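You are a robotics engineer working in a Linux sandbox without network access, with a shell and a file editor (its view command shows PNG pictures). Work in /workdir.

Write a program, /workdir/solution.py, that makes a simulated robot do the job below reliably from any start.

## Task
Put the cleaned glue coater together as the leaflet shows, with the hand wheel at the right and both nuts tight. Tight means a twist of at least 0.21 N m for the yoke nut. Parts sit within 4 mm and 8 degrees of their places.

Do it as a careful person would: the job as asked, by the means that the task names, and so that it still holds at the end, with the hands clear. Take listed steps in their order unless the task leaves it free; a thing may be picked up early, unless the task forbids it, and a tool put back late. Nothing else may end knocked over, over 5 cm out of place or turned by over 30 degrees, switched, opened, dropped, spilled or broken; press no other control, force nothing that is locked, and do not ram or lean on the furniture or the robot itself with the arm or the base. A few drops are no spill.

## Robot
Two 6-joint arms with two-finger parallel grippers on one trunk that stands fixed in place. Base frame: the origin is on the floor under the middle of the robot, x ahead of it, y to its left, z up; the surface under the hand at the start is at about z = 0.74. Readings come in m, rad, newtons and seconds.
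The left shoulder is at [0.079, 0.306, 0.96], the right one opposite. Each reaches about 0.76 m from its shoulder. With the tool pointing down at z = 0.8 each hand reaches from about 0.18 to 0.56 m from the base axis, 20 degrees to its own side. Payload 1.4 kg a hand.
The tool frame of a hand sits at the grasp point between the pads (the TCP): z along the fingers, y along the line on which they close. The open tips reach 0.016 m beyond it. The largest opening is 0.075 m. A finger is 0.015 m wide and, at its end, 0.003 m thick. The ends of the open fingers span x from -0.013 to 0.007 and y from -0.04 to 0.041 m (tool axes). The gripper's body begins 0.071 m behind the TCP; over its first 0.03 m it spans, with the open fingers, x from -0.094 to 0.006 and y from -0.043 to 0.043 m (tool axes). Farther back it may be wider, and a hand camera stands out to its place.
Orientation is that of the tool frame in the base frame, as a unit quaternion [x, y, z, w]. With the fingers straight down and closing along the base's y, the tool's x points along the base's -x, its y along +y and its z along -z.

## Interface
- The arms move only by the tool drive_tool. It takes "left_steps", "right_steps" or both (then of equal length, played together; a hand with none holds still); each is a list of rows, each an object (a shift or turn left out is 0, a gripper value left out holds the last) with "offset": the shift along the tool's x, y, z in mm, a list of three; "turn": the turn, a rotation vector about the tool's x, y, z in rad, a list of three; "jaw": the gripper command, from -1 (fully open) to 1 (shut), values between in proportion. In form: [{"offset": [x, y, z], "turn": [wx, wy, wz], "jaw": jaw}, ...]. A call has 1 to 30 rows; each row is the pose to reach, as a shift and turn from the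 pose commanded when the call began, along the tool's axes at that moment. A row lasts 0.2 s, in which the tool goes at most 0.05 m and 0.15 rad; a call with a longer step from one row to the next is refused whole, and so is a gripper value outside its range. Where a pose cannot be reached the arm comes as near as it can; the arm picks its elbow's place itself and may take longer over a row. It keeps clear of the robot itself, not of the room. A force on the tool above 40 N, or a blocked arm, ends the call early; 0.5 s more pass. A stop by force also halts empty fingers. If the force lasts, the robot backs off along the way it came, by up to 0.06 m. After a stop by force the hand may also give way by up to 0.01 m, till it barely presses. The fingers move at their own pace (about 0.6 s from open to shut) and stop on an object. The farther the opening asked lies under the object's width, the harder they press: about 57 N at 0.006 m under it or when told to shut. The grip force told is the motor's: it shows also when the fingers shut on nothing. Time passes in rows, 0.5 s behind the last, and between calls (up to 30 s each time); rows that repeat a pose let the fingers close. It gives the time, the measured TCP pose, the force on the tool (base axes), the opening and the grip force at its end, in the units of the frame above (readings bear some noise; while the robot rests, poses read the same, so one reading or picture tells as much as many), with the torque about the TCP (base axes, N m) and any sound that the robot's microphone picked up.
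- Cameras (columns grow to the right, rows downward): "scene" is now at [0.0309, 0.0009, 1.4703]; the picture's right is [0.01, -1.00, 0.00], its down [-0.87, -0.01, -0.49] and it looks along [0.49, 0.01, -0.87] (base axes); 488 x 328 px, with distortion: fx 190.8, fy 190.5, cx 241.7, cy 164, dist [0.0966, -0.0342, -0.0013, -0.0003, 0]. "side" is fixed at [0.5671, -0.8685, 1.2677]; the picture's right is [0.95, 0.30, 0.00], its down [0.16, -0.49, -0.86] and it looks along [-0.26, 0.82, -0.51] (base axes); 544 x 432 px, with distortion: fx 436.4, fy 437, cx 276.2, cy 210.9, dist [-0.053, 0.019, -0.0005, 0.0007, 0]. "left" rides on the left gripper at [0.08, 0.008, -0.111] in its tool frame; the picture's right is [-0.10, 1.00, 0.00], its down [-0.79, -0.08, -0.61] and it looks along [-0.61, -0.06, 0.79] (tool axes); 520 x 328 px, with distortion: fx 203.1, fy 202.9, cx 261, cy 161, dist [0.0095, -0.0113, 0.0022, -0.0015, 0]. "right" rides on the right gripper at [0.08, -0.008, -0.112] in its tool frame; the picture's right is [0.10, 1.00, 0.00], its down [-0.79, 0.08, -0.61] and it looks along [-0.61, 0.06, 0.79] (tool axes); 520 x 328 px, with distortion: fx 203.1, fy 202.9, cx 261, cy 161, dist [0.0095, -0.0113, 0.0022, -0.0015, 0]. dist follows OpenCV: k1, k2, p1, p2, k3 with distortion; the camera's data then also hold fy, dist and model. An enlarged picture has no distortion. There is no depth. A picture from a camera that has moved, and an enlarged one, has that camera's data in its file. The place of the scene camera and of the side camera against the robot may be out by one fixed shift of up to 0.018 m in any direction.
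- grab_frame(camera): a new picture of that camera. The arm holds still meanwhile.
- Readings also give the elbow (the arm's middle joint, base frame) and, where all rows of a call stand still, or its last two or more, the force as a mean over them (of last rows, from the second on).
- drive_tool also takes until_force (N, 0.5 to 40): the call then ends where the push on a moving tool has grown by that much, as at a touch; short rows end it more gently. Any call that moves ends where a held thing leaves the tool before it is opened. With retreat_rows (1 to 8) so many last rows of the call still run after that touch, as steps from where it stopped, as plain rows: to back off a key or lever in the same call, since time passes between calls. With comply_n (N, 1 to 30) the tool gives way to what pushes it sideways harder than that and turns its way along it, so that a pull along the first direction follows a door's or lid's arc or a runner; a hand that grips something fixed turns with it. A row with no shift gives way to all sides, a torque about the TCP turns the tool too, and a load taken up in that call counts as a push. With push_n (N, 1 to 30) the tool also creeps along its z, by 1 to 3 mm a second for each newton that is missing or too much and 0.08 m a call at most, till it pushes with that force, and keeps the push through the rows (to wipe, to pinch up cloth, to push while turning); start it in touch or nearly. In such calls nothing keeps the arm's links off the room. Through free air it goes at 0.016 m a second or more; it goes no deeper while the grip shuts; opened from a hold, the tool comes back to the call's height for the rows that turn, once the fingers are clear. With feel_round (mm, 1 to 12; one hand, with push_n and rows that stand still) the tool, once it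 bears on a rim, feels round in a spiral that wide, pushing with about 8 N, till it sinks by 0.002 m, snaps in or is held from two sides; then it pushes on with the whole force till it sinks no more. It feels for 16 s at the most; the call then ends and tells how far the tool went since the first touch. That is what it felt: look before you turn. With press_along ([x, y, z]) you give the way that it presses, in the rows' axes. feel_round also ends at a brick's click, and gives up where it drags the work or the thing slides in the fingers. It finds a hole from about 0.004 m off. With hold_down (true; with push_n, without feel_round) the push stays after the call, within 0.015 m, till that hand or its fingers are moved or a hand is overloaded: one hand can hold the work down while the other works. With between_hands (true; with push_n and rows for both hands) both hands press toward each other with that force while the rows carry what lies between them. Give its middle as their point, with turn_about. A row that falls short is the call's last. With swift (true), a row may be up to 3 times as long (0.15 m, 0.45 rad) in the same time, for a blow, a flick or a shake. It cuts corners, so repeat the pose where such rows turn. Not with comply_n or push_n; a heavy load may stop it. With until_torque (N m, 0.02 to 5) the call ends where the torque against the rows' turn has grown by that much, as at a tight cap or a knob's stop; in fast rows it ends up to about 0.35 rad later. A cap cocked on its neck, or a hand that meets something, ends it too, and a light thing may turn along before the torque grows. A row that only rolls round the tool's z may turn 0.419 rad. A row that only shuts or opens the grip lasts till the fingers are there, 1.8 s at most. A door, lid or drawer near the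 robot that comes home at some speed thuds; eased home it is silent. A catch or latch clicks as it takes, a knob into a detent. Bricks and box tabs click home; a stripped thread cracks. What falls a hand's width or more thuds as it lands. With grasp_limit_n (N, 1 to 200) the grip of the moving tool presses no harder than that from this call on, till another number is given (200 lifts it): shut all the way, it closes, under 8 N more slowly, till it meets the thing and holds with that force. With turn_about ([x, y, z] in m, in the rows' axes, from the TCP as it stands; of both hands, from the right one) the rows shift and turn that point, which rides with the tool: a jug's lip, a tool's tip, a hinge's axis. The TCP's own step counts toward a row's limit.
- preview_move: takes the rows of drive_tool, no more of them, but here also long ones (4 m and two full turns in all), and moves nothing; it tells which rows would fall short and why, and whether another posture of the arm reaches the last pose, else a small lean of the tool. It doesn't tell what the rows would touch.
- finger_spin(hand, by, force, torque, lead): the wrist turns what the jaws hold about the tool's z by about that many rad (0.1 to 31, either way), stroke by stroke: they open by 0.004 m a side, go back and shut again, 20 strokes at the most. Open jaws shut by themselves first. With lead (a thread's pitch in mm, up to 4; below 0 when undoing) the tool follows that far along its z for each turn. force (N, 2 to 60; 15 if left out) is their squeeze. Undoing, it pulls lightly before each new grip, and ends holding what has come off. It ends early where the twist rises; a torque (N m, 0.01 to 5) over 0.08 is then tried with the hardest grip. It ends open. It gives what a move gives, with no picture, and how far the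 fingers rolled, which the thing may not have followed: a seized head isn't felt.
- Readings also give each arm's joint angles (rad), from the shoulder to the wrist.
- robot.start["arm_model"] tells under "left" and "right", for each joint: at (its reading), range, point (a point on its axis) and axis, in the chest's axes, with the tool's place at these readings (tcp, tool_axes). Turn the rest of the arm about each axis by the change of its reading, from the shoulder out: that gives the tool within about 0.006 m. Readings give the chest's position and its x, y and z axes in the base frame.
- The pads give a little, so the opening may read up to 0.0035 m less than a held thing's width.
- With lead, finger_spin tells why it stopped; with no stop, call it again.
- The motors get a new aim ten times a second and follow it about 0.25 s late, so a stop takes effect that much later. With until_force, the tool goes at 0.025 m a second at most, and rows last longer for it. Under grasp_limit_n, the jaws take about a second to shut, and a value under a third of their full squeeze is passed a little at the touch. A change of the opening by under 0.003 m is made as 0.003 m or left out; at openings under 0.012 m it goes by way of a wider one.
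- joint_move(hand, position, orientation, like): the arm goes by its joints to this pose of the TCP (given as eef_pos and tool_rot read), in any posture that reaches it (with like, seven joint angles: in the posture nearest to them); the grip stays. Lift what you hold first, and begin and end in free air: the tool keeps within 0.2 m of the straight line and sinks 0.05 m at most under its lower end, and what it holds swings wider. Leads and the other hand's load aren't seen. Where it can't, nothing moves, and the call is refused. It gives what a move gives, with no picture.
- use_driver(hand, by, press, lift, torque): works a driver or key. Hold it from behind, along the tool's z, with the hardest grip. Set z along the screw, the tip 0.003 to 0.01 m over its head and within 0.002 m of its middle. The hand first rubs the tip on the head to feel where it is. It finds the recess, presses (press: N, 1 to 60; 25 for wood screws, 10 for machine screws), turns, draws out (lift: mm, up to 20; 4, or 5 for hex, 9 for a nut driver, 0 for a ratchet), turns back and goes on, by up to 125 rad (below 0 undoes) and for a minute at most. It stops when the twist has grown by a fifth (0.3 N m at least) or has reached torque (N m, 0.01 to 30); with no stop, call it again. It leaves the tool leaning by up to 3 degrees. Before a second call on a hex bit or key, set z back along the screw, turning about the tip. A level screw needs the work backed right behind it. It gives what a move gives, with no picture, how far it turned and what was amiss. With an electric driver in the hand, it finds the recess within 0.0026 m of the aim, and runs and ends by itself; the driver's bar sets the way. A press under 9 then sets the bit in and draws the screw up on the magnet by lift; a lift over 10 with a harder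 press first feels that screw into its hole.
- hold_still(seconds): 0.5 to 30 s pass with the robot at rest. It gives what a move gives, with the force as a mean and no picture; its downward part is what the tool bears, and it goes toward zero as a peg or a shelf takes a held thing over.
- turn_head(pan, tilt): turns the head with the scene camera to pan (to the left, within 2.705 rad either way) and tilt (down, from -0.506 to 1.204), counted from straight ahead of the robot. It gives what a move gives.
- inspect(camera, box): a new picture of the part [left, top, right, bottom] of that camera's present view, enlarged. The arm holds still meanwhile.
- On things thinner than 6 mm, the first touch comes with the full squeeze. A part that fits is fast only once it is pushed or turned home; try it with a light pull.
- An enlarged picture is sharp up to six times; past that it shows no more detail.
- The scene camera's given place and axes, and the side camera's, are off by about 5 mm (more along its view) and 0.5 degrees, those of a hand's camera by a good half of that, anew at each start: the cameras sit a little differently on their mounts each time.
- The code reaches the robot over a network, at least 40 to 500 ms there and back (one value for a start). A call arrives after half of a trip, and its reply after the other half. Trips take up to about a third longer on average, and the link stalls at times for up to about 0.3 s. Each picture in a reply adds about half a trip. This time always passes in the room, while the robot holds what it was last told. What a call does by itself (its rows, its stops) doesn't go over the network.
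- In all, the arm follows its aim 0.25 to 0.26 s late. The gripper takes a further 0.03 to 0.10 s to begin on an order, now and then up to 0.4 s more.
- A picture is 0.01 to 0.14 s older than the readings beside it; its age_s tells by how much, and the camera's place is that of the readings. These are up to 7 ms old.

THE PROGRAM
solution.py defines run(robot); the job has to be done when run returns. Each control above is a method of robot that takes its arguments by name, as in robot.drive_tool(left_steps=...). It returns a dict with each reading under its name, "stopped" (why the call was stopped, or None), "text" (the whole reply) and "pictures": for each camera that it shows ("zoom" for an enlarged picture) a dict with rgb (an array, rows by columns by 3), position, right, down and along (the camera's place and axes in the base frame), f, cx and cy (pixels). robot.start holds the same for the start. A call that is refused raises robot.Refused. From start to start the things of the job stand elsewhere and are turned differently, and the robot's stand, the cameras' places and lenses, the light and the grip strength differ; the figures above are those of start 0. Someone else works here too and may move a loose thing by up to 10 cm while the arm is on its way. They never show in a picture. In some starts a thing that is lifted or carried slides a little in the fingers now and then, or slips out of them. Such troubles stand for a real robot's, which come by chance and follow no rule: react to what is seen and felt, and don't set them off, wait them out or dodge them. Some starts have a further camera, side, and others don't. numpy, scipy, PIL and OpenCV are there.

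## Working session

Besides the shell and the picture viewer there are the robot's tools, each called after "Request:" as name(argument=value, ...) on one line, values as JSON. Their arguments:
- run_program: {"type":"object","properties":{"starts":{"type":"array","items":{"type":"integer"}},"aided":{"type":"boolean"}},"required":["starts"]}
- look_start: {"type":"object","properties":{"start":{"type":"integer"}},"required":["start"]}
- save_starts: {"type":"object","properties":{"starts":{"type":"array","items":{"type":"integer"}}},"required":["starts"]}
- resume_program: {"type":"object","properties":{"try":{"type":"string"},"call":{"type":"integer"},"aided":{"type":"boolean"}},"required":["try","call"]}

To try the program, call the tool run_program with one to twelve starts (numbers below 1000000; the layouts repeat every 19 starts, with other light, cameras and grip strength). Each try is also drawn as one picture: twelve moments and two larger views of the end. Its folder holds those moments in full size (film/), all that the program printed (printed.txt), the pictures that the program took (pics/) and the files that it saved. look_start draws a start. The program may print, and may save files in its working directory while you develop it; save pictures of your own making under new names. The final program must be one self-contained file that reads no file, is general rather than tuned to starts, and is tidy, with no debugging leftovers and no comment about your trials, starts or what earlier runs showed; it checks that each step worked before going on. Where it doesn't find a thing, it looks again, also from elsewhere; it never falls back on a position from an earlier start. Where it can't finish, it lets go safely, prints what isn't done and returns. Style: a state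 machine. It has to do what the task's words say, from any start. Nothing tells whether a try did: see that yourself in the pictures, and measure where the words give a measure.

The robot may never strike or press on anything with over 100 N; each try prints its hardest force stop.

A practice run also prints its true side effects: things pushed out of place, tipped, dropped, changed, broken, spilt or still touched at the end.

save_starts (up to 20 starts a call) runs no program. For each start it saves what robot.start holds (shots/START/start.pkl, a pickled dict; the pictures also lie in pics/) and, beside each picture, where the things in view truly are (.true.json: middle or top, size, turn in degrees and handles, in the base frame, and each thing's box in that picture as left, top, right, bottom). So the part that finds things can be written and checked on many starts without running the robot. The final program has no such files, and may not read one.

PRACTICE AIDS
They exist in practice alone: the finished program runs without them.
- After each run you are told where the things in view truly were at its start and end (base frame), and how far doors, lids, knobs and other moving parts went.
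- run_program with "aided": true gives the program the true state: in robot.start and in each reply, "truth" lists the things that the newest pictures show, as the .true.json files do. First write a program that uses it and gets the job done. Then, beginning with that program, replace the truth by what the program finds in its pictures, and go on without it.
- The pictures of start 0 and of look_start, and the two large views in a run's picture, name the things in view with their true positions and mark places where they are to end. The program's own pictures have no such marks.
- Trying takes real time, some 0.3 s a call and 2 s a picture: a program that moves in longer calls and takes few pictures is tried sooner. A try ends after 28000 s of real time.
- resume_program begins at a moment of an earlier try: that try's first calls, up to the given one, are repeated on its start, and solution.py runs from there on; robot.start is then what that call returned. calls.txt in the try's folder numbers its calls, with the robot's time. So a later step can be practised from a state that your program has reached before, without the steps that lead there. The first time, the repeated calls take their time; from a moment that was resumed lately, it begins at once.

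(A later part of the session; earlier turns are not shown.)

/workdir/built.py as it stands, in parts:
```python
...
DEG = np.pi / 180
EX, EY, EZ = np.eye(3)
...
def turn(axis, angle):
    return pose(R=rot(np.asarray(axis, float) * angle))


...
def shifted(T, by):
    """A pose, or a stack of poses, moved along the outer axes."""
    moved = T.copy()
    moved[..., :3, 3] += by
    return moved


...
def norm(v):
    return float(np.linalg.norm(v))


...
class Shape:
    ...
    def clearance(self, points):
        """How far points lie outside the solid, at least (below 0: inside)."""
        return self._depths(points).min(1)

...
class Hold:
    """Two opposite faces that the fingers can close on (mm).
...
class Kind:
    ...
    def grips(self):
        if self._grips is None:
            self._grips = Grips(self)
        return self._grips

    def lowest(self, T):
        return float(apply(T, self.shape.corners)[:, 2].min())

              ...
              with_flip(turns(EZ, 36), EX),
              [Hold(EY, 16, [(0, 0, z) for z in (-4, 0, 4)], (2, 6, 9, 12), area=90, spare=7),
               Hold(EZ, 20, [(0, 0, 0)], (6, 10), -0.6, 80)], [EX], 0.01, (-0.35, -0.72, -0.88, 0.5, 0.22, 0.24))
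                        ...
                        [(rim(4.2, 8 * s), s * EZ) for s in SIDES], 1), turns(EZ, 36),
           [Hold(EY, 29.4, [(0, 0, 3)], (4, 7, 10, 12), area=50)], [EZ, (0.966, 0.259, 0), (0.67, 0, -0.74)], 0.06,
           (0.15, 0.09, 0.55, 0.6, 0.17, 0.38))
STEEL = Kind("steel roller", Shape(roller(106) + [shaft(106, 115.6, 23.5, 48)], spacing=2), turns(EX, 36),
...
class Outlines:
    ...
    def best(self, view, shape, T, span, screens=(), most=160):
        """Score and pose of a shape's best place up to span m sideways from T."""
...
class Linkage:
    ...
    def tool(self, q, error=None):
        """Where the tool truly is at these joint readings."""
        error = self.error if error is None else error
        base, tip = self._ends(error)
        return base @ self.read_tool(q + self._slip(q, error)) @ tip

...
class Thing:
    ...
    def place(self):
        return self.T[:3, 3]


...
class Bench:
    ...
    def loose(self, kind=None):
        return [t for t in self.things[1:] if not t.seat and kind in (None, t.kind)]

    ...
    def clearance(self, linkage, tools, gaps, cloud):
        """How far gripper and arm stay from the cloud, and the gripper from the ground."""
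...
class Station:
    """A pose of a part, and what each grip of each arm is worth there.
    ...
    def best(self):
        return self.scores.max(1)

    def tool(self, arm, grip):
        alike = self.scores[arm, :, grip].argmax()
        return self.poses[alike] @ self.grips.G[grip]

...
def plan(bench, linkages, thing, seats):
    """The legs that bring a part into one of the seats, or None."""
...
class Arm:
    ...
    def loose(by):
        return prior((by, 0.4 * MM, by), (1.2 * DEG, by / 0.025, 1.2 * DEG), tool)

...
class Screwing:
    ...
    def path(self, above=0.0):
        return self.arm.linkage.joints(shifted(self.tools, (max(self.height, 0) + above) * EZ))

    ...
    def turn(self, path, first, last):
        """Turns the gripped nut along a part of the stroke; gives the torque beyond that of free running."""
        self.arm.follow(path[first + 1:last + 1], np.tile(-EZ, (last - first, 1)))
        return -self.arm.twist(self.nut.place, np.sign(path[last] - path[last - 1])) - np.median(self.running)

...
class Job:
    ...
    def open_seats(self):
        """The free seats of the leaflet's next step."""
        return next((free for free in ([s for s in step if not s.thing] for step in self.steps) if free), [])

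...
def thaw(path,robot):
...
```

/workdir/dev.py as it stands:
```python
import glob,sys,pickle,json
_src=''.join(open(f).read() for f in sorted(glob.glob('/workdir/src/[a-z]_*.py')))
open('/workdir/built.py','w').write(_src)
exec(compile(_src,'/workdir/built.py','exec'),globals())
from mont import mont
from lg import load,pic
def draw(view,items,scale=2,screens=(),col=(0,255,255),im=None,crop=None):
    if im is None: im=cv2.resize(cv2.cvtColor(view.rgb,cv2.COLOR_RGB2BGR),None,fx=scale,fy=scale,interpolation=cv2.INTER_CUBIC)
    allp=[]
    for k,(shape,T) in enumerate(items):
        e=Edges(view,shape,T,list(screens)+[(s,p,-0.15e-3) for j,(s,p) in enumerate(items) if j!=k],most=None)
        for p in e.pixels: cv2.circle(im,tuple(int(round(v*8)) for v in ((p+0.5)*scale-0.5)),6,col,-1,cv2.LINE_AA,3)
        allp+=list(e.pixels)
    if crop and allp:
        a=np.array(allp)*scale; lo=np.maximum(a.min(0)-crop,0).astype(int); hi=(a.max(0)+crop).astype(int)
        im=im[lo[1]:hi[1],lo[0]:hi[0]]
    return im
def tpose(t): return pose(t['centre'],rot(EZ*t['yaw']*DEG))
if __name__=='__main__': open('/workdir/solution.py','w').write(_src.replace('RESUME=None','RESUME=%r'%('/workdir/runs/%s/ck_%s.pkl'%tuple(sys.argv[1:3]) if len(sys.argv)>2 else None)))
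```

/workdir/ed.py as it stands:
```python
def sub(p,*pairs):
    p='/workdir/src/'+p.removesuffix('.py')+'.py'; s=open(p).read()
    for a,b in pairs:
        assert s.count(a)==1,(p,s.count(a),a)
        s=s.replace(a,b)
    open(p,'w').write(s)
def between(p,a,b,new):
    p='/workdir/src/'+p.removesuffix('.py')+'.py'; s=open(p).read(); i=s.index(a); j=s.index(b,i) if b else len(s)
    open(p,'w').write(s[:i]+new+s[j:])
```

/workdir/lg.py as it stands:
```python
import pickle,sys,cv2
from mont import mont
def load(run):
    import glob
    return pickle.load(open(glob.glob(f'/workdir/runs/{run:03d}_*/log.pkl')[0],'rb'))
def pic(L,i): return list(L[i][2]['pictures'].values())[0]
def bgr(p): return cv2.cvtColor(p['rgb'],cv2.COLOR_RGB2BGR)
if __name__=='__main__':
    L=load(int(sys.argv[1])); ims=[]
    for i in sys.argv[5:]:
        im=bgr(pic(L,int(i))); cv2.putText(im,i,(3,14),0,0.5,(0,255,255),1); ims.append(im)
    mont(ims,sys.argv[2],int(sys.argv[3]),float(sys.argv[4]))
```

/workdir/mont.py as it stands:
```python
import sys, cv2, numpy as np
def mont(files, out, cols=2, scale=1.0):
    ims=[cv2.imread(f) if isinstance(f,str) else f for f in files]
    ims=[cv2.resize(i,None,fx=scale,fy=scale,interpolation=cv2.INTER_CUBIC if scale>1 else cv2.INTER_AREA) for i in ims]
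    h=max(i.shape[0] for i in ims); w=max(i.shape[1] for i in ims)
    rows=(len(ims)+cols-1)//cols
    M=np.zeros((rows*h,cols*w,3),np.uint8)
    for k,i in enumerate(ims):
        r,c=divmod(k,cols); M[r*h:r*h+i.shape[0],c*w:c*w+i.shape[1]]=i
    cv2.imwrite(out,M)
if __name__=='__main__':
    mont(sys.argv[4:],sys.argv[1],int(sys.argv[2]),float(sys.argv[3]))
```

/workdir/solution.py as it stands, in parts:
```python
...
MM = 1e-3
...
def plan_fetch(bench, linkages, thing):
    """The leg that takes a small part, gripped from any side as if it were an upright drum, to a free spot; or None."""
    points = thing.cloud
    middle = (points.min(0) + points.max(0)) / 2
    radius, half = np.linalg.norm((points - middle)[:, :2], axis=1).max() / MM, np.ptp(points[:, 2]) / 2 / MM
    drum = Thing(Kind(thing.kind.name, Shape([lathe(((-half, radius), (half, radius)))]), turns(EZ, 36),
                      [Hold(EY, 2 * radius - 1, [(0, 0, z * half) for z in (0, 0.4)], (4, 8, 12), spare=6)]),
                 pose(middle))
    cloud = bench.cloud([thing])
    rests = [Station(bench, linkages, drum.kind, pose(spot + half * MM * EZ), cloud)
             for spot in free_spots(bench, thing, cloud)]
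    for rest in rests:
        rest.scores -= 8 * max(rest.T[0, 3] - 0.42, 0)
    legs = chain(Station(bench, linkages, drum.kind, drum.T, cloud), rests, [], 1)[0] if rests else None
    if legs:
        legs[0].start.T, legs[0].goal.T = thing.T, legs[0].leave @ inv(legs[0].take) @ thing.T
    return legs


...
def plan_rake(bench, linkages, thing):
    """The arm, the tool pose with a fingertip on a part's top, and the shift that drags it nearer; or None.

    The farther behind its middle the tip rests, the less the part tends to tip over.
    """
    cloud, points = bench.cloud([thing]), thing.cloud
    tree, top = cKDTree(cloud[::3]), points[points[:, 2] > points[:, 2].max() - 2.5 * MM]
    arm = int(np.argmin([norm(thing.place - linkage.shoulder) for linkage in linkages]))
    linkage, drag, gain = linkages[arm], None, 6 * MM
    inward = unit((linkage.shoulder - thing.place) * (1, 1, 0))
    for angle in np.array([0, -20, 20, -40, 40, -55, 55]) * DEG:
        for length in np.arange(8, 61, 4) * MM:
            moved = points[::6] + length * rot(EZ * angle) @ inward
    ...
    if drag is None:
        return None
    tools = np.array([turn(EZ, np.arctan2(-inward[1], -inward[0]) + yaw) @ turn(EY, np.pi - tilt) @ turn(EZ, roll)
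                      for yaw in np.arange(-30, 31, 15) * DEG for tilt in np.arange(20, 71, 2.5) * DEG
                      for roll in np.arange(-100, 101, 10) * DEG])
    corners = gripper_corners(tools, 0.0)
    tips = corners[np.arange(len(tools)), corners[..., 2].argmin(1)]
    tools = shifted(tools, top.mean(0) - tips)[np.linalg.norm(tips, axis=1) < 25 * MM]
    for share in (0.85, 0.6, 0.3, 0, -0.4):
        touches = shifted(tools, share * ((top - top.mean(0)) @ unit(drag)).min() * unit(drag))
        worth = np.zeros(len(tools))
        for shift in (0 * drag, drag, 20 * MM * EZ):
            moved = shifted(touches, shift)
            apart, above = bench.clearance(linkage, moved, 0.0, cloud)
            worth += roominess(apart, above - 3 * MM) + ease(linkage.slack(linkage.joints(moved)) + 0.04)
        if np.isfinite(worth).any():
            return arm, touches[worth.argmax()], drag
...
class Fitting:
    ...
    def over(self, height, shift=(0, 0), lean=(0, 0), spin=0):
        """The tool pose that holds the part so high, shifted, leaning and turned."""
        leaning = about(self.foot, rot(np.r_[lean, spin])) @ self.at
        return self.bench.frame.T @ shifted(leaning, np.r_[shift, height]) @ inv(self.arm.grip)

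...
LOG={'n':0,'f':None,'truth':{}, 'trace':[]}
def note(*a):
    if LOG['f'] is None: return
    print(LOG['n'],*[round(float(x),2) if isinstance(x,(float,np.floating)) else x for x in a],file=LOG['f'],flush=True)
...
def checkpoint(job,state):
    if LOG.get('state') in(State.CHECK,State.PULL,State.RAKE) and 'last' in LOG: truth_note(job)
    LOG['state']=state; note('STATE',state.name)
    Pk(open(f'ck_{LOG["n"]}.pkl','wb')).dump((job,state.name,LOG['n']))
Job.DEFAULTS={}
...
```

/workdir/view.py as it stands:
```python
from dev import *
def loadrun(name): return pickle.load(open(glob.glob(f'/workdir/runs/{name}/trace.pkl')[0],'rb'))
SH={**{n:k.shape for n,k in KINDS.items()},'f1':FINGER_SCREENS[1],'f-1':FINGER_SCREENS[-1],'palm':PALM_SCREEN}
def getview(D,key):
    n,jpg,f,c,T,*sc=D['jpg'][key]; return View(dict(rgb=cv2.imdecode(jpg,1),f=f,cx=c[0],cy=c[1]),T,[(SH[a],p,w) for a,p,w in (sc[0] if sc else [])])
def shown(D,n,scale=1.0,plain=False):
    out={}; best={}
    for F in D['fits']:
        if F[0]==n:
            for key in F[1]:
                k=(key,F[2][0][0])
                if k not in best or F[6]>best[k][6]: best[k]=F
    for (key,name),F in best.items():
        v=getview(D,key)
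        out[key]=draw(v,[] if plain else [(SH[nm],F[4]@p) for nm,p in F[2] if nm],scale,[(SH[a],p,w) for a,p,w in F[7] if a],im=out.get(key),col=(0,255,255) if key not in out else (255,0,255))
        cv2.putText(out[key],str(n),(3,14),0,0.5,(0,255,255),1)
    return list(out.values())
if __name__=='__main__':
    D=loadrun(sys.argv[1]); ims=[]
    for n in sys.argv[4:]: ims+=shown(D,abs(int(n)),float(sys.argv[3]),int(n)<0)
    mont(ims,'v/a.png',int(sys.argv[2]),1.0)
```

```bash
cd /workdir && cat > /tmp/t8.py <<'EOF'
import sys; sys.path.insert(0,'/workdir')
from view import *
job,state,n=thaw(f'runs/033_start67/ck_533.pkl',None)
b=job.bench; th=job.thing; seats=job.open_seats()
cloud=b.cloud([th])
st=Station(b,job.linkages,th.kind,th.T,cloud)
print([ (t.kind.name,t.place.round(3).tolist()) for t in b.loose()])
f=b.fixtures; print('fixtures near',f[np.linalg.norm(f[:,:2]-th.place[:2],axis=1)<0.15].shape)
for g in np.flatnonzero(np.isfinite(st.best()[0]))[::3]:
    T=st.tool(0,g); ap,ab=b.clearance(job.linkages[0],T[None],st.grips.opening[g:g+1],cloud)
    print(g,st.grips.width[g],st.best()[0,g].round(2),st.grips.worth[g].round(2),T[:3,2].round(2),(T[:3,3]-th.place).round(4),ap.round(4),ab.round(4))
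EOF
OMP_NUM_THREADS=1 python3 /tmp/t8.py
```

```text
[('yoke', [0.65, 0.388, 0.761]), ('feed table', [0.414, 0.265, 0.773]), ('nut', [0.593, -0.205, 0.757]), ('sleeve', [0.38, -0.158, 0.757]), ('nut', [0.675, -0.225, 0.757])]
fixtures near (0, 3)
1 0.016 -1.17 -0.01 [-0.14  0.76 -0.64] [-0.     0.002  0.   ] [0.025] [-0.007]
8 0.016 -0.86 -0.02 [-0.12  0.63 -0.76] [ 0.001 -0.003  0.006] [0.025] [-0.003]
11 0.016 -0.71 -0.03 [-0.11  0.57 -0.82] [ 0.001 -0.002  0.006] [0.025] [-0.002]
14 0.016 -1.02 -0.02 [-0.13  0.7  -0.7 ] [ 0.001 -0.003  0.005] [0.025] [-0.003]
18 0.016 -0.57 -0.03 [-0.1   0.49 -0.86] [ 0.    -0.     0.004] [0.025] [-0.005]
22 0.016 -1.17 -0.01 [-0.25  0.74 -0.63] [ 0.002 -0.004  0.004] [0.025] [-0.005]
28 0.016 -0.42 -0.08 [-0.09  0.42 -0.9 ] [0.    0.    0.005] [0.025] [-0.005]
33 0.016 -0.29 -0.08 [-0.08  0.34 -0.94] [ 0.    -0.001  0.008] [0.025] [-0.002]
42 0.016 -0.29 -0.08 [-0.08  0.34 -0.94] [0.    0.001 0.005] [0.025] [-0.004]
47 0.016 -0.86 -0.01 [-0.12  0.63 -0.76] [ 0.001 -0.007  0.006] [0.025] [-0.003]
50 0.016 -0.71 -0.01 [-0.11  0.57 -0.82] [ 0.001 -0.006  0.006] [0.025] [-0.002]
53 0.016 -0.57 -0.14 [-0.1   0.49 -0.86] [ 0.001 -0.007  0.01 ] [0.025] [0.]
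58 0.016 -0.57 -0.0 [-0.1   0.49 -0.86] [ 0.001 -0.006  0.007] [0.025] [-0.002]
64 0.016 -0.42 -0.1 [-0.09  0.42 -0.9 ] [ 0.001 -0.006  0.01 ] [0.025] [0.001]
70 0.016 -0.16 -0.12 [-0.07  0.26 -0.96] [0.    0.001 0.005] [0.025] [-0.004]
75 0.016 -0.42 -0.01 [-0.09  0.42 -0.9 ] [ 0.001 -0.004  0.005] [0.025] [-0.005]
83 0.016 -1.26 -0.01 [-0.14  0.76 -0.64] [ 0.001 -0.006  0.   ] [0.025] [-0.007]
92 0.016 -0.16 -0.09 [-0.07  0.26 -0.96] [ 0.001 -0.004  0.011] [0.025] [0.002]
98 0.016 -0.86 -0.02 [-0.12  0.63 -0.76] [ 0.002 -0.009  0.004] [0.025] [-0.005]
102 0.016 -0.86 -0.12 [-0.12  0.63 -0.76] [ 0.002 -0.011  0.006] [0.025] [-0.003]
105 0.016 -0.71 -0.12 [-0.11  0.57 -0.82] [ 0.002 -0.01   0.006] [0.025] [-0.002]
108 0.016 -0.57 -0.51 [-0.1   0.49 -0.86] [ 0.002 -0.011  0.01 ] [0.025] [0.]
114 0.016 -0.57 -0.04 [-0.1   0.49 -0.86] [ 0.002 -0.01   0.007] [0.025] [-0.002]
122 0.016 -0.05 -0.0 [-0.06  0.17 -0.98] [ 0.001 -0.004  0.011] [0.025] [0.002]
128 0.016 -1.21 -0.16 [-0.25  0.74 -0.63] [ 0.003 -0.012  0.004] [0.025] [-0.005]
132 0.016 -0.42 -0.04 [-0.09  0.42 -0.9 ] [ 0.002 -0.009  0.007] [0.025] [-0.002]
138 0.016 -1.24 -0.58 [-0.25  0.74 -0.63] [ 0.004 -0.014  0.006] [0.025] [-0.004]
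147 0.016 -0.29 -0.04 [-0.08  0.34 -0.94] [ 0.002 -0.008  0.008] [0.025] [-0.002]
158 0.016 -0.0 -0.16 [ 0.14  0.03 -0.99] [-0.001 -0.003  0.009] [0.025] [-0.002]
161 0.016 -0.05 -0.01 [-0.06  0.17 -0.98] [ 0.001 -0.003  0.006] [0.025] [-0.004]
167 0.016 -0.0 -0.01 [ 0.13  0.11 -0.99] [-0.001 -0.003  0.009] [0.025] [-0.002]
178 0.016 -0.0 -0.0 [-0.03 -0.   -1.  ] [0.    0.002 0.012] [0.024] [0.003]
184 0.016 -0.0 -0.01 [ 0.13  0.11 -0.99] [-0.001 -0.002  0.006] [0.025] [-0.005]
196 0.016 -0.0 -0.2 [ 0.43  0.25 -0.87] [-0.005 -0.005  0.011] [0.025] [-0.005]
202 0.016 -0.0 -0.16 [-0.03 -0.   -1.  ] [ 0.    -0.003  0.002] [0.025] [-0.007]
208 0.016 -0.0 -0.16 [ 0.13  0.11 -0.99] [-0.    -0.003  0.006] [0.025] [-0.005]
218 0.016 -0.0 -0.16 [ 0.28  0.22 -0.93] [-0.002 -0.004  0.009] [0.025] [-0.005]
225 0.016 -0.0 -0.27 [ 0.41  0.33 -0.85] [-0.005 -0.006  0.011] [0.025] [-0.005]
233 0.016 -0.0 -0.16 [-0.02 -0.09 -1.  ] [-0.     0.003  0.002] [0.007] [-0.007]
239 0.016 -0.0 -0.16 [ 0.11  0.2  -0.97] [-0.    -0.004  0.006] [0.025] [-0.005]
245 0.02 -0.0 -0.61 [-0.03 -0.   -1.  ] [-0.001 -0.     0.01 ] [0.025] [0.002]
250 0.016 -0.0 -0.01 [ 0.14  0.03 -0.99] [-0.    -0.006  0.006] [0.023] [-0.005]
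258 0.016 -0.0 -0.27 [ 0.39  0.41 -0.83] [-0.004 -0.007  0.01 ] [0.025] [-0.005]
265 0.016 -0.0 -0.03 [ 0.49 -0.1  -0.87] [-0.005 -0.004  0.011] [0.025] [-0.005]
275 0.016 -0.0 -0.12 [ 0.1   0.28 -0.95] [-0.    -0.004  0.006] [0.025] [-0.005]
281 0.016 -0.0 -0.08 [ 0.24  0.39 -0.89] [-0.002 -0.006  0.009] [0.025] [-0.005]
288 0.016 -0.0 -0.31 [ 0.36  0.49 -0.8 ] [-0.004 -0.009  0.01 ] [0.025] [-0.005]
299 0.016 -0.0 -0.0 [-0.02 -0.09 -1.  ] [ 0.001 -0.005  0.002] [0.007] [-0.007]
305 0.016 -0.0 -0.0 [ 0.17 -0.15 -0.98] [-0.    -0.004  0.006] [0.009] [-0.005]
315 0.016 -0.0 -0.01 [ 0.34 -0.21 -0.92] [-0.002 -0.004  0.009] [0.012] [-0.005]
321 0.016 -0.0 -0.01 [ 0.49 -0.27 -0.83] [-0.005 -0.002  0.01 ] [0.014] [-0.005]
336 0.016 -0.0 -0.08 [ 0.06  0.44 -0.9 ] [-0.    -0.005  0.006] [0.025] [-0.005]
344 0.016 -0.0 -0.04 [ 0.19  0.54 -0.82] [-0.002 -0.008  0.008] [0.025] [-0.006]
350 0.016 -0.0 -0.43 [ 0.17  0.61 -0.78] [-0.002 -0.01   0.01 ] [0.025] [-0.004]
368 0.016 -0.0 -0.03 [ 0.05  0.52 -0.85] [ 0.    -0.006  0.006] [0.025] [-0.005]
374 0.016 -0.0 -0.01 [ 0.19  0.54 -0.82] [-0.002 -0.004  0.008] [0.025] [-0.006]
380 0.016 -0.0 -0.02 [ 0.17  0.61 -0.78] [-0.002 -0.006  0.01 ] [0.025] [-0.004]
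388 0.016 -0.0 -0.0 [-0.1   0.49 -0.86] [-0.001  0.004  0.003] [0.025] [-0.007]
398 0.016 -0.0 -0.0 [ 0.2  -0.55 -0.81] [-0.001 -0.002  0.006] [-0.021] [-0.005]
403 0.016 -0.0 -0.0 [-0.12  0.63 -0.76] [ 0.    -0.001  0.008] [0.025] [-0.004]
408 0.016 -0.0 -0.03 [-0.12  0.63 -0.76] [ 0.002 -0.009  0.008] [0.025] [-0.004]
415 0.016 -0.0 -0.0 [-0.12  0.63 -0.76] [ 0.001 -0.003  0.005] [0.025] [-0.006]
421 0.016 -0.0 -0.0 [ 0.34 -0.52 -0.78] [-0.003 -0.001  0.008] [-0.009] [-0.006]
427 0.016 -0.0 -0.03 [-0.11  0.57 -0.82] [ 0.001 -0.004  0.003] [0.025] [-0.007]
```

```bash
cd /workdir && cat > /tmp/e2.py <<'EOF'
import sys; sys.path.insert(0,'/workdir')
from ed import *
sub('b_parts',
('(2, 6, 9, 12), area=90, spare=7)','(2, 6, 9, 12, 13.5, 15.5), area=90, spare=7)'),
('''[Hold(EY, 29.4, [(0, 0, 3)], (4, 7, 10, 12), area=50)], [EZ, (0.966, 0.259, 0), (0.67, 0, -0.74)], 0.06,
           (0.15''','''[Hold(EY, 29.4, [(0, 0, 3)], (4, 7, 10, 12), area=50), Hold(EY, 29.4, [(0, 0, 0)], (12, 14, 16), -0.5, 50)],
           [EZ, (0.966, 0.259, 0), (0.67, 0, -0.74)], 0.06, (0.15'''))
EOF
python3 /tmp/e2.py; grep -n "PLAN" runs/033_start69/notes.txt | head -30
cat > /tmp/t9.py <<'EOF'
import sys,time; sys.path.insert(0,'/workdir')
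from view import *
run='033_start69'
cks={}
for l in open(f'runs/{run}/notes.txt'):
    w=l.split()
    if len(w)>2 and w[1]=='PLAN': cks[w[2]]=int(w[0])
for name in sys.argv[1:]:
    job,state,n=thaw(f'runs/{run}/ck_{cks[name]}.pkl',None)
    b=job.bench; th=job.thing; seats=job.open_seats(); k=th.kind
    b.things=[t for t in b.things if t.seat or t is b.frame or t is th or norm(t.place[:2]-(0.42,-0.25))>0.1]
    for i,R in enumerate(k.rests):
        out=[]
        for yaw in (0,50,100,200):
            T=turn(EZ,yaw*DEG)@R; T=shifted(T,np.array([0.42,-0.25,0.749])-k.lowest(T)*EZ); th.T=T
            t0=time.time(); legs,w=plan(b,job.linkages,th,seats)
            out.append(f"{len(legs) if legs else None} {w:.1f} ({time.time()-t0:.0f}s)")
        print(k.name,len(k.grips.G),'rest',i,R[2,:3].round(2),out,flush=True)
EOF
(OMP_NUM_THREADS=1 timeout 560 python3 /tmp/t9.py sleeve lower > /tmp/o1 2>&1 & OMP_NUM_THREADS=1 timeout 560 python3 /tmp/t9.py nut upper middle > /tmp/o2 2>&1; wait); cat /tmp/o1 /tmp/o2
```

```text
100:127 PLAN trough 1 left 55.6 -2.31 1.56 0.0
107:133 PLAN trough 1 left 55.6 -2.31 0.14 0.0
129:173 PLAN lower bearing 1 right 20.0 -3.04 5.41 5.0
157:219 PLAN lower bearing 1 right 20.0 -4.75 30.22 30.0
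185:263 PLAN steel roller 1 left 40.0 -3.0 10.14 14.11
208:302 PLAN middle bearing 1 right 20.0 -2.03 9.93 10.0
236:344 PLAN middle bearing 1 left 20.0 -4.09 30.48 30.0
260:387 PLAN rubber roller 1 left 40.0 -1.63 11.3 11.17
282:418 PLAN upper bearing 1 right 20.0 -3.51 5.08 5.0
305:455 PLAN upper bearing 1 right 20.0 -4.69 30.19 30.0
329:491 PLAN sleeve 1 right 16.0 -3.23 5.36 5.0
351:525 PLAN sleeve 1 right 16.0 -4.21 24.92 25.0
396:596 PLAN yoke 1 left 26.3 -3.95 25.24 25.0
420:636 PLAN nut 1 right 29.4 -1.98 34.98 35.0
497:790 PLAN nut 1 right 29.4 -2.26 35.04 35.0
585:960 PLAN feed table 1 left 44.0 -5.69 19.63 42.58
sleeve 620 rest 0 [0. 0. 1.] ['1 -4.2 (6s)', '1 -4.2 (6s)', '1 -4.2 (6s)', '1 -4.2 (6s)']
sleeve 620 rest 1 [-1.  0.  0.] ['2 -6.4 (13s)', '2 -6.4 (13s)', '1 -5.0 (7s)', '2 -6.4 (14s)']
lower bearing 2048 rest 0 [0. 0. 1.] ['1 -4.5 (2s)', '1 -4.5 (2s)', '1 -4.5 (2s)', '1 -4.6 (2s)']
lower bearing 2048 rest 1 [-0.  0. -1.] ['2 -8.0 (3s)', '2 -7.2 (3s)', '2 -7.6 (3s)', '2 -6.9 (3s)']
lower bearing 2048 rest 2 [-1.  0.  0.] ['3 -9.9 (8s)', '2 -8.6 (4s)', '3 -9.7 (6s)', '2 -7.8 (3s)']
lower bearing 2048 rest 3 [ 0. -1.  0.] ['2 -5.4 (3s)', '1 -4.6 (2s)', '2 -5.4 (3s)', '1 -3.8 (0s)']
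nut 462 rest 0 [0. 0. 1.] ['1 -1.8 (0s)', '1 -1.8 (0s)', '1 -1.8 (0s)', '1 -1.8 (0s)']
nut 462 rest 1 [-0.  0. -1.] ['2 -7.6 (6s)', '2 -7.6 (6s)', '2 -7.6 (5s)', '2 -7.6 (6s)']
nut 462 rest 2 [-0.97 -0.26  0.  ] ['1 -3.6 (1s)', '1 -3.3 (1s)', '1 -2.2 (0s)', '1 -2.2 (0s)']
nut 462 rest 3 [-0.67  0.    0.74] ['1 -2.2 (1s)', '1 -2.1 (0s)', '1 -1.6 (0s)', '1 -1.6 (0s)']
upper bearing 1658 rest 0 [0. 0. 1.] ['1 -4.7 (3s)', '1 -4.7 (2s)', '1 -4.7 (3s)', '1 -4.9 (3s)']
upper bearing 1658 rest 1 [-1.  0.  0.] ['3 -10.8 (5s)', '2 -10.0 (4s)', '2 -10.1 (4s)', '2 -10.2 (4s)']
upper bearing 1658 rest 2 [ 0. -1.  0.] ['2 -6.0 (4s)', '1 -5.2 (3s)', '2 -6.0 (3s)', '1 -4.8 (3s)']
upper bearing 1658 rest 3 [-0.   -0.58 -0.81] ['2 -6.1 (3s)', '2 -6.1 (3s)', '2 -6.1 (3s)', '2 -6.1 (3s)']
upper bearing 1658 rest 4 [-0.81  0.   -0.58] ['3 -12.3 (6s)', '3 -11.9 (6s)', '3 -11.3 (8s)', '3 -11.3 (7s)']
middle bearing 2659 rest 0 [0. 0. 1.] ['1 -4.1 (1s)', '1 -4.0 (1s)', '1 -4.0 (1s)', '1 -4.5 (3s)']
middle bearing 2659 rest 1 [-1.  0.  0.] ['2 -7.6 (6s)', '2 -7.6 (4s)', '2 -7.6 (4s)', '2 -7.6 (4s)']
middle bearing 2659 rest 2 [ 0. -1.  0.] ['1 -4.5 (3s)', '2 -4.8 (4s)', '2 -5.0 (3s)', '1 -4.5 (3s)']
```

```bash
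cd /workdir && for r in runs/03[0-3]_*; do if grep -q " RAKE \[" $r/notes.txt; then echo "== $r"; awk '/ RAKE \[/{f=1} f&&/STATE INSPECT/{f=0} f' $r/notes.txt | grep -v "0.879\|STATE" | sed 's/  */ /g; s/\[ /[/g' | cut -c1-130; fi; done | head -170
```

```text
== runs/030_start1
856 RAKE [-59.332 -8.928 0. ] 62.5 [0.168 1.373 0.953 -0.321 1.361 -1.516]
859 recognise nut 0.71 500.16 [-2.5 5.5 -2.5 0.7 0.4 3.8]
863 over [-0.9 0.5 3. -0.1 0.3 0. ]
864 touch [0.3 0.7 0.2 0. -0.2 0. ]
865 dragged [-65.7 -11.7 -14.3 -0.1 1.8 -0.2]
867 TRUE yoke nut [0.761, -0.189, 0.754] 90
== runs/030_start3
938 RAKE [-55.579 -6.854 0. ] 52.5 [0.187 1.291 0.97 0.037 2.059 1.791]
940 recognise nut 0.66 461.87 [-0.1 -1. 3.1 0.8 1.5 -0.4]
944 over [-0.7 -1.8 2.4 0. 0.2 -0.1]
945 touch [-0.1 -0.1 -2.3 0.1 0.1 0.1]
946 dragged [-64.4 -7.1 -16.1 0. 2.4 -0.3]
948 TRUE yoke nut [0.73, -0.217, 0.754] 90
948 TRUE yoke nut [0.759, -0.305, 0.748] 0
1019 RAKE [-59.998 0.517 0. ] 57.5 [0.064 1.302 0.96 -0.053 2.098 1.406]
1022 recognise nut 0.69 497.71 [1.9 2.7 -0.3 -0.1 -0.6 -1.7]
1026 over [0.3 0.3 5.6 -0.1 -0. 0. ]
1027 touch [-0.8 -0.2 0.6 -0.1 0.2 0.2]
1028 dragged [-70.6 -2.5 -15.3 -0.2 2.9 -0.7]
1030 TRUE yoke nut [0.73, -0.217, 0.754] 90
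1030 TRUE yoke nut [0.714, -0.308, 0.754] 90
== runs/030_start9
787 RAKE [-59.774 5.207 0. ] 55.0 [-0.049 1.315 0.946 0.013 2.009 1.696]
790 recognise nut 0.74 526.62 [-1.4 1. -0.3 -0. 0. -2.5]
791 over [-0.2 -0.2 5.8 -0.1 -0.3 0.1]
792 touch [-1.3 0.5 -1.4 0.1 0.4 0.2]
793 dragged [-67.2 2.1 -15.6 -0.1 2.1 -0.7]
795 TRUE yoke nut [0.74, -0.366, 0.754] 90
== runs/031_start1
1012 RAKE [-59.32 -9.004 0. ] 65.0 [0.165 1.414 0.877 -0.331 1.354 -1.333]
1015 recognise nut 0.7 491.24 [-0.9 4.8 -1.5 1. 0.5 -4.3]
1017 over [0.3 0. 6.1 0.1 -0.3 -0.1]
1018 touch [-0.7 -0.2 -3.2 0. 0.3 -0.1]
1019 dragged [-60.6 -8.1 -2.8 0. 0.4 0.2]
1021 TRUE yoke nut [0.717, -0.195, 0.748] 0
== runs/031_start24
864 RAKE [-59.372 -8.656 0. ] 65.0 [0.118 1.428 0.864 -0.215 1.798 1.335]
866 recognise nut 0.65 480.15 [2. 2.2 -2.6 0.4 -0.1 3.9]
868 over [-0.2 -0.3 5.3 0.2 -0.1 0.1]
869 touch [-0. -0.7 -1.5 -0. 0.1 0. ]
870 dragged [-59.9 -9.5 -4.4 -0.1 -0. -0.1]
872 TRUE yoke nut [0.721, -0.212, 0.754] 84
== runs/031_start3
707 RAKE [-59.572 -7.156 0. ] 57.5 [0.192 1.311 0.96 -0.063 2.095 1.583]
709 recognise nut 0.7 501.32 [0.2 1.7 -1.9 0. 0.5 1.3]
712 over [-0.5 0.2 4.6 0.1 0.1 0.1]
713 touch [-0.6 -0.3 -1.8 0. 0. -0. ]
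714 dragged [-60.5 -9.5 -4.5 -0.1 0.8 -0.3]
716 TRUE yoke nut [0.683, -0.231, 0.751] 22
716 TRUE yoke nut [0.759, -0.305, 0.748] 0
864 RAKE [-59.999 0.358 0. ] 55.0 [-0.01 1.334 0.94 -0.092 1.813 1.555]
867 recognise nut 0.66 497.6 [-1.4 1.3 2.2 -0.5 0.3 -3.8]
869 over [-0.7 0.8 5.3 0.1 -0.1 0. ]
870 touch [-0.4 0.8 -4.6 0.1 0.3 0. ]
871 dragged [-61.3 0.7 -3.9 -0. 0.3 -0. ]
873 TRUE yoke nut [0.692, -0.304, 0.748] 0
== runs/031_start35
875 RAKE [-51.931 -2.67 0. ] 62.5 [0.041 1.528 0.606 -0.062 1.792 1.297]
878 recognise nut 0.68 525.4 [-0.1 1. 1.5 -0.4 0.3 4.4]
882 over [-1.4 0.3 2.6 0.1 0.4 0.2]
883 touch [-1.9 0.1 -2. 0. 0.3 0.1]
884 dragged [-52. -2. -3.5 0.1 -0.4 0.1]
886 TRUE yoke nut [0.747, -0.267, 0.748] 0
== runs/031_start9
811 RAKE [-59.775 5.193 0. ] 55.0 [-0.119 1.335 0.949 -0.078 1.744 1.656]
813 recognise nut 0.75 520.66 [-1.1 -1.3 1.4 -0.1 -0.1 -2.9]
817 over [0.1 -1.8 6.3 -0.1 -0.1 -0.3]
818 touch [-1.8 -0.5 -3.2 0.2 0.4 0. ]
819 dragged [-69.4 7.1 -17.5 0.2 2.9 0.2]
821 TRUE yoke nut [0.763, -0.362, 0.748] 0
825 RAKE [-59.779 5.146 0. ] 60.0 [-0.114 1.364 0.941 -0.188 1.759 1.467]
828 recognise nut 0.59 407.43 [-0.9 1.7 0.9 0.1 0.2 -4.9]
832 over [-2.2 1.4 1. 0.2 0.5 0.1]
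833 touch [0. 1.1 -1.3 0.2 0.2 0.1]
834 dragged [-68.7 3.1 -16.4 -0.1 2.8 0. ]
836 TRUE yoke nut [0.737, -0.363, 0.754] 90
== runs/032_start36
1153 RAKE [-35.989 -0.883 0. ] 62.5 [0.04 1.38 0.922 -0.261 1.378 -1.304]
1155 recognise nut 0.72 435.59 [0.3 -3.4 1.3 -0. 0.3 2.7]
1158 over [0.7 0.9 5.1 -0. -0.3 -0. ]
1159 touch [-1.1 1.8 -4. 0.1 0.5 0.3]
1160 dragged [-37.9 -1.3 -4.2 -0.2 0.7 -0.3]
1162 TRUE yoke nut [0.747, -0.288, 0.748] 0
1166 RAKE [-11.997 -0.277 0. ] 55.0 [0.084 1.305 0.966 -0.012 2.068 1.794]
1168 recognise nut 0.81 466.73 [-3.1 -4.3 -0.3 -2. 3. 4.4]
1172 over [0.9 -0.8 6.2 0. -0.1 -0.2]
1173 touch [-0. -0.9 -1.4 -0. -0. -0.2]
1174 dragged [-15. -0.5 -5.1 -0.1 0.7 -0. ]
1176 TRUE yoke nut [0.729, -0.288, 0.751] 25
== runs/032_start43
908 RAKE [-59.447 -8.129 0. ] 65.0 [0.131 1.464 0.789 -0.166 1.333 -1.338]
910 recognise nut 0.8 471.83 [-2.1 0.5 -0.3 0.3 0.4 1.3]
913 over [0. 0. 5.8 0.1 0.1 -0. ]
914 touch [0. -0.1 -0.3 -0.1 -0.3 0.1]
915 dragged [-59. -8. -2.2 0.3 -0.1 -0. ]
917 TRUE yoke nut [0.712, -0.213, 0.748] 0
== runs/032_start55
796 RAKE [-39.999 -0.208 0. ] 65.0 [0.026 1.38 0.96 -0.335 1.848 1.372]
798 recognise nut 0.77 477.65 [-0.2 -1.9 1.1 -0.6 -0.3 4.8]
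802 over [0.4 -0.5 6.1 0.1 -0.1 -0. ]
803 touch [-1. -0.4 -3.7 0.2 0.1 -0. ]
804 dragged [-42.1 -2.3 -4.5 -0.2 -0. -0.3]
806 TRUE yoke nut [0.741, -0.29, 0.748] 0
== runs/033_start36
772 RAKE [-35.99 -0.83 0. ] 62.5 [0.038 1.389 0.905 -0.253 1.378 -1.305]
775 recognise nut 0.72 436.36 [-0.3 -2.6 1.1 0.1 0.3 1.6]
779 over [0.6 0.8 6.7 -0.1 -0.2 0. ]
780 touch [-0.8 0.7 -3.9 -0.1 0.3 0. ]
781 dragged [-37.5 -0.6 -4.2 -0.1 0.5 -0. ]
783 TRUE yoke nut [0.729, -0.289, 0.749] 9
== runs/033_start54
1175 RAKE [-51.884 -3.471 0. ] 62.5 [0.039 1.567 0.558 -0.054 1.784 1.469]
1178 recognise nut 0.78 478.05 [0.1 -1.6 2.2 -0.4 -0.3 3.9]
1182 over [4.8 0.9 16.5 0.3 -2.1 0.7]
1183 touch [-2.4 3.7 -2.8 0.8 -0.6 1.1]
1184 dragged [-52.6 -2.3 -3.7 -0.1 0.3 0.2]
1186 TRUE yoke nut [0.74, -0.27, 0.748] 0
== runs/033_start58
838 RAKE [-59.23 -9.581 0. ] 60.0 [0.16 1.399 0.878 -0.228 1.357 -1.708]
841 recognise nut 0.73 441.52 [1.5 -2.3 -0.8 0.4 0.3 -0.6]
844 over [-0.3 0.9 5.2 0. 0. 0.1]
845 touch [-2. 0.6 -5.4 -0.1 0.8 0.1]
846 dragged [-67.9 -10.6 -18.4 -0.5 3.1 -0.1]
848 TRUE yoke nut [0.763, -0.189, 0.754] 90
852 RAKE [-59.247 -9.479 0. ] 57.5 [0.081 1.305 0.948 -0.166 1.518 1.173]
854 recognise nut 0.86 483.25 [-2.3 1.8 2.2 0.4 0.5 0.4]
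858 over [-0.6 0.8 3. -0.2 0.3 0.1]
859 touch [-1.7 0.7 -2.3 -0.2 0.3 0.1]
860 dragged [-76.8 -11.4 -26.4 -1.2 5.2 0.7]
862 TRUE yoke nut [0.748, -0.192, 0.748] 180
866 RAKE [-59.225 -9.61 0. ] 55.0 [0.085 1.304 0.947 -0.121 1.521 1.172]
869 recognise nut 0.65 508.03 [-6. -1.2 -1.2 -0.5 -0.3 0.2]
871 over [0.3 -0.9 5.2 0.1 0. -0. ]
872 touch [-0.5 -1. -2.1 0.1 0.1 -0. ]
873 dragged [-61.1 -8.7 -1.6 -0.1 0.6 0.7]
875 TRUE yoke nut [0.688, -0.197, 0.748] 180
== runs/033_start60
852 RAKE [-59.999 0.27 0. ] 55.0 [-0.006 1.322 0.955 -0.096 1.824 1.556]
855 recognise nut 0.81 519.79 [-1.5 0.8 1.3 -0.2 -0. -1.3]
859 over [0.7 -1.2 7.3 0.1 -0.2 -0.1]
860 touch [-1. -0.4 -3.1 0.1 0.2 -0. ]
861 dragged [-63.6 -0.4 -5.4 -0.1 1.1 -0.3]
863 TRUE yoke nut [0.716, -0.304, 0.754] 90
== runs/033_start66
831 RAKE [-59.797 4.93 0. ] 60.0 [-0.036 1.352 0.945 -0.112 2.046 1.666]
834 recognise nut 0.72 424.97 [-1. 0.8 0.1 -0.3 0.3 1.3]
837 over [0.2 -0.3 4.6 -0. 0.2 0.1]
838 touch [-0.2 -0.3 -0.9 0.2 -0. -0. ]
839 dragged [-68.2 -0.4 -15.5 -0.4 2.2 -0.8]
841 TRUE yoke nut [0.736, -0.366, 0.754] 90
```

```bash
cd /workdir && cat > /tmp/e3.py <<'EOF'
import sys; sys.path.insert(0,'/workdir')
from ed import *
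sub('e_plan',
('for share in (0.85, 0.6, 0.3, 0, -0.4):','for share in (1.5, 1.3, 1.1, 0.85, 0.6, 0.3, 0, -0.4):'),
('''    The farther behind its middle the tip rests, the less the part tends to tip over.
''','''    The farther behind its middle the tip is, the less it tends to slip or to tip the part over.
'''))
sub('j_job',
('''        if legs:
            self.leg = legs[0]
            note("FETCH"''','''        if legs and norm(legs[0].goal.T[:3, 3] - place) > 30 * MM:
            self.leg = legs[0]
            note("FETCH"'''))
sub('x_dev',
("    LOG['state']=state; note('STATE',state.name)\n","    LOG['state']=state; note('STATE',state.name); LOG['states']=LOG.get('states',0)+1\n    if LOG['states']>UNTIL: raise KeyError('until')\n"),
("RESUME=None\n","RESUME=None\nUNTIL=99999\n"))
s=open('/workdir/dev.py').read()
s=s.replace("write(_src.replace('RESUME=None'","write(_src.replace('UNTIL=99999','UNTIL='+(sys.argv[3:] or ['99999'])[0]).replace('RESUME=None'")
open('/workdir/dev.py','w').write(s)
EOF
python3 /tmp/e3.py; python3 dev.py 033_start58 838 1; grep -n "^RESUME\|^UNTIL" solution.py
```

```text
3203:RESUME='/workdir/runs/033_start58/ck_838.pkl'
3204:UNTIL=1
```

Request:
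resume_program(try="033_start58", call=838, aided=true)

```text
start 58: the program ran to its end; ended at 1575 s after 11 calls; force stops 0; side effects: none; picture: runs/034_start58/film.png
truly, at the start (base frame, m): coater frame middle [0.485, 0.103, 0.814], turned -90.0 degrees; glue trough middle [0.308, 0.561, 0.76], turned 125.0 degrees; feed table middle [0.318, 0.332, 0.773], turned -179.0 degrees; steel roller middle [0.426, 0.404, 0.777], turned -90.0 degrees; rubber roller middle [0.506, 0.415, 0.777], turned -90.0 degrees; yoke middle [0.58, 0.405, 0.761], turned -90.0 degrees; lower bearing middle [0.317, -0.335, 0.757], turned 0.0 degrees; middle bearing middle [0.329, -0.285, 0.77], turned -101.0 degrees; upper bearing middle [0.316, -0.21, 0.761], turned -119.0 degrees; spring sleeve middle [0.487, -0.346, 0.759], turned 164.0 degrees; lower bearing middle [0.424, -0.083, 0.757], turned 20.0 degrees; middle bearing middle [0.387, -0.323, 0.77], turned -173.0 degrees; upper bearing middle [0.426, -0.225, 0.761], turned -113.0 degrees; spring sleeve middle [0.467, -0.287, 0.759], turned 23.0 degrees; yoke nut middle [0.779, -0.187, 0.748], turned -57.0 degrees; yoke nut middle [0.575, -0.252, 0.757], turned 157.0 degrees
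truly, at the end (base frame, m): coater frame middle [0.397, 0.083, 0.814], turned -90.0 degrees; glue trough middle [0.415, 0.082, 0.765], turned -89.0 degrees; feed table middle [0.318, 0.332, 0.773], turned -179.0 degrees; steel roller middle [0.415, 0.073, 0.784], turned -90.0 degrees; rubber roller middle [0.415, 0.083, 0.825], turned 90.0 degrees; yoke middle [0.414, 0.083, 0.867], turned -90.0 degrees; lower bearing middle [0.415, 0.005, 0.776], turned -90.0 degrees; middle bearing middle [0.415, 0.161, 0.805], turned -90.0 degrees; upper bearing middle [0.415, 0.161, 0.838], turned 90.0 degrees; spring sleeve middle [0.414, 0.161, 0.851], turned -114.0 degrees; lower bearing middle [0.415, 0.161, 0.776], turned -90.0 degrees; middle bearing middle [0.415, 0.005, 0.805], turned -90.0 degrees; upper bearing middle [0.415, 0.006, 0.838], turned -90.0 degrees; spring sleeve middle [0.415, 0.006, 0.851], turned -72.0 degrees; yoke nut middle [0.715, -0.196, 0.748], turned -58.0 degrees; yoke nut middle [0.437, 0.005, 0.879], turned 126.0 degrees
crash
```

```bash
cd /workdir; head -12 runs/034_start58/notes.txt | cut -c1-150; ls runs/034_start58/pics | head; python3 dev.py 033_start66 831 1
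```

```text
838 STATE RAKE
838 RAKE [-59.23   -9.581   0.   ] 60.0 [ 0.16   1.463  0.74  -0.154  1.357 -1.709]
841 recognise nut 0.75 455.55 [ 1.6 -2.8 -0.7  0.3  0.3 -0.9]
845   over [-0.8  1.   3.4 -0.1  0.1  0. ]
846   touch [-3.2  0.9 -7.  -0.1  1.   0.1]
847   dragged [-62.5  -8.7  -7.8  -0.2   1.5   0.1]
849    TRUE yoke nut [0.715, -0.196, 0.748] 0
849    TRUE yoke nut [0.437, 0.005, 0.879] 0
849 STATE INSPECT
849 Traceback (most recent call last):
  File "solution.py", line 3211, in run
    job.run(state)
898_zoom.json
898_zoom.png
902_zoom.json
902_zoom.png
910_scene.json
910_scene.png
```

Request:
resume_program(try="033_start66", call=831, aided=true)

```text
start 66: the program ran to its end; ended at 1854 s after 11 calls; force stops 0; side effects: none; picture: runs/035_start66/film.png
truly, at the start (base frame, m): coater frame middle [0.466, 0.019, 0.814], turned -95.0 degrees; glue trough middle [0.322, 0.409, 0.76], turned -58.0 degrees; feed table middle [0.325, 0.25, 0.773], turned 83.0 degrees; steel roller middle [0.426, 0.304, 0.777], turned -90.0 degrees; rubber roller middle [0.506, 0.315, 0.777], turned -90.0 degrees; yoke middle [0.58, 0.305, 0.761], turned -90.0 degrees; lower bearing middle [0.366, -0.353, 0.757], turned -158.0 degrees; middle bearing middle [0.328, -0.201, 0.77], turned 133.0 degrees; upper bearing middle [0.482, -0.453, 0.758], turned 4.0 degrees; spring sleeve middle [0.278, -0.393, 0.75], turned -124.0 degrees; lower bearing middle [0.435, -0.171, 0.757], turned -72.0 degrees; middle bearing middle [0.565, -0.487, 0.75], turned 70.0 degrees; upper bearing middle [0.426, -0.347, 0.761], turned -44.0 degrees; spring sleeve middle [0.518, -0.409, 0.759], turned 14.0 degrees; yoke nut middle [0.686, -0.29, 0.748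], turned 162.0 degrees; yoke nut middle [0.756, -0.364, 0.748], turned -100.0 degrees
truly, at the end (base frame, m): coater frame middle [0.385, 0.022, 0.814], turned -94.0 degrees; glue trough middle [0.402, 0.02, 0.765], turned 86.0 degrees; feed table middle [0.325, 0.25, 0.773], turned 83.0 degrees; steel roller middle [0.403, 0.011, 0.784], turned -94.0 degrees; rubber roller middle [0.403, 0.022, 0.825], turned 86.0 degrees; yoke middle [0.404, 0.021, 0.867], turned -94.0 degrees; lower bearing middle [0.398, -0.057, 0.776], turned -94.0 degrees; middle bearing middle [0.398, -0.058, 0.805], turned 86.0 degrees; upper bearing middle [0.409, 0.099, 0.838], turned 86.0 degrees; spring sleeve middle [0.409, 0.099, 0.851], turned -141.0 degrees; lower bearing middle [0.409, 0.099, 0.776], turned -94.0 degrees; middle bearing middle [0.409, 0.099, 0.805], turned 86.0 degrees; upper bearing middle [0.397, -0.058, 0.838], turned -94.0 degrees; spring sleeve middle [0.397, -0.058, 0.851], turned -27.0 degrees; yoke nut middle [0.387, 0.1, 0.879], turned -177.0 degrees; yoke nut middle [0.689, -0.358, 0.748], turned -99.0 degrees
crash
```

```bash
cd /workdir; python3 dev.py 033_start58 838 && sed -i 's/for share in (1.5, 1.3, 1.1, 0.85/for share in (0.85/' solution.py
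```

```text
(no output)
```

Request:
resume_program(try="033_start58", call=838, aided=true)

```text
start 58: the program ran to its end; ended at 2116 s after 284 calls; force stops 0; side effects: none; picture: runs/036_start58/film.png
truly, at the start (base frame, m): coater frame middle [0.485, 0.103, 0.814], turned -90.0 degrees; glue trough middle [0.308, 0.561, 0.76], turned 125.0 degrees; feed table middle [0.318, 0.332, 0.773], turned -179.0 degrees; steel roller middle [0.426, 0.404, 0.777], turned -90.0 degrees; rubber roller middle [0.506, 0.415, 0.777], turned -90.0 degrees; yoke middle [0.58, 0.405, 0.761], turned -90.0 degrees; lower bearing middle [0.317, -0.335, 0.757], turned 0.0 degrees; middle bearing middle [0.329, -0.285, 0.77], turned -101.0 degrees; upper bearing middle [0.316, -0.21, 0.761], turned -119.0 degrees; spring sleeve middle [0.487, -0.346, 0.759], turned 164.0 degrees; lower bearing middle [0.424, -0.083, 0.757], turned 20.0 degrees; middle bearing middle [0.387, -0.323, 0.77], turned -173.0 degrees; upper bearing middle [0.426, -0.225, 0.761], turned -113.0 degrees; spring sleeve middle [0.467, -0.287, 0.759], turned 23.0 degrees; yoke nut middle [0.779, -0.187, 0.748], turned -57.0 degrees; yoke nut middle [0.575, -0.252, 0.757], turned 157.0 degrees
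truly, at the end (base frame, m): coater frame middle [0.397, 0.083, 0.814], turned -90.0 degrees; glue trough middle [0.415, 0.082, 0.765], turned -89.0 degrees; feed table middle [0.361, 0.083, 0.778], turned 90.0 degrees; steel roller middle [0.415, 0.073, 0.784], turned -90.0 degrees; rubber roller middle [0.415, 0.083, 0.825], turned 90.0 degrees; yoke middle [0.414, 0.083, 0.867], turned -90.0 degrees; middle bearing middle [0.415, 0.161, 0.805], turned -90.0 degrees; upper bearing middle [0.415, 0.161, 0.838], turned 90.0 degrees; middle bearing middle [0.415, 0.005, 0.805], turned -90.0 degrees; upper bearing middle [0.415, 0.006, 0.838], turned -90.0 degrees; spring sleeve middle [0.415, 0.006, 0.851], turned -71.0 degrees; yoke nut middle [0.393, 0.161, 0.879], turned 27.0 degrees; yoke nut middle [0.437, 0.005, 0.879], turned 118.0 degrees; roller board middle [0.455, 0.405, 0.76], turned -90.0 degrees
set_down: the right arm finds no free way
The glue coater is together and both nuts are tight.
```

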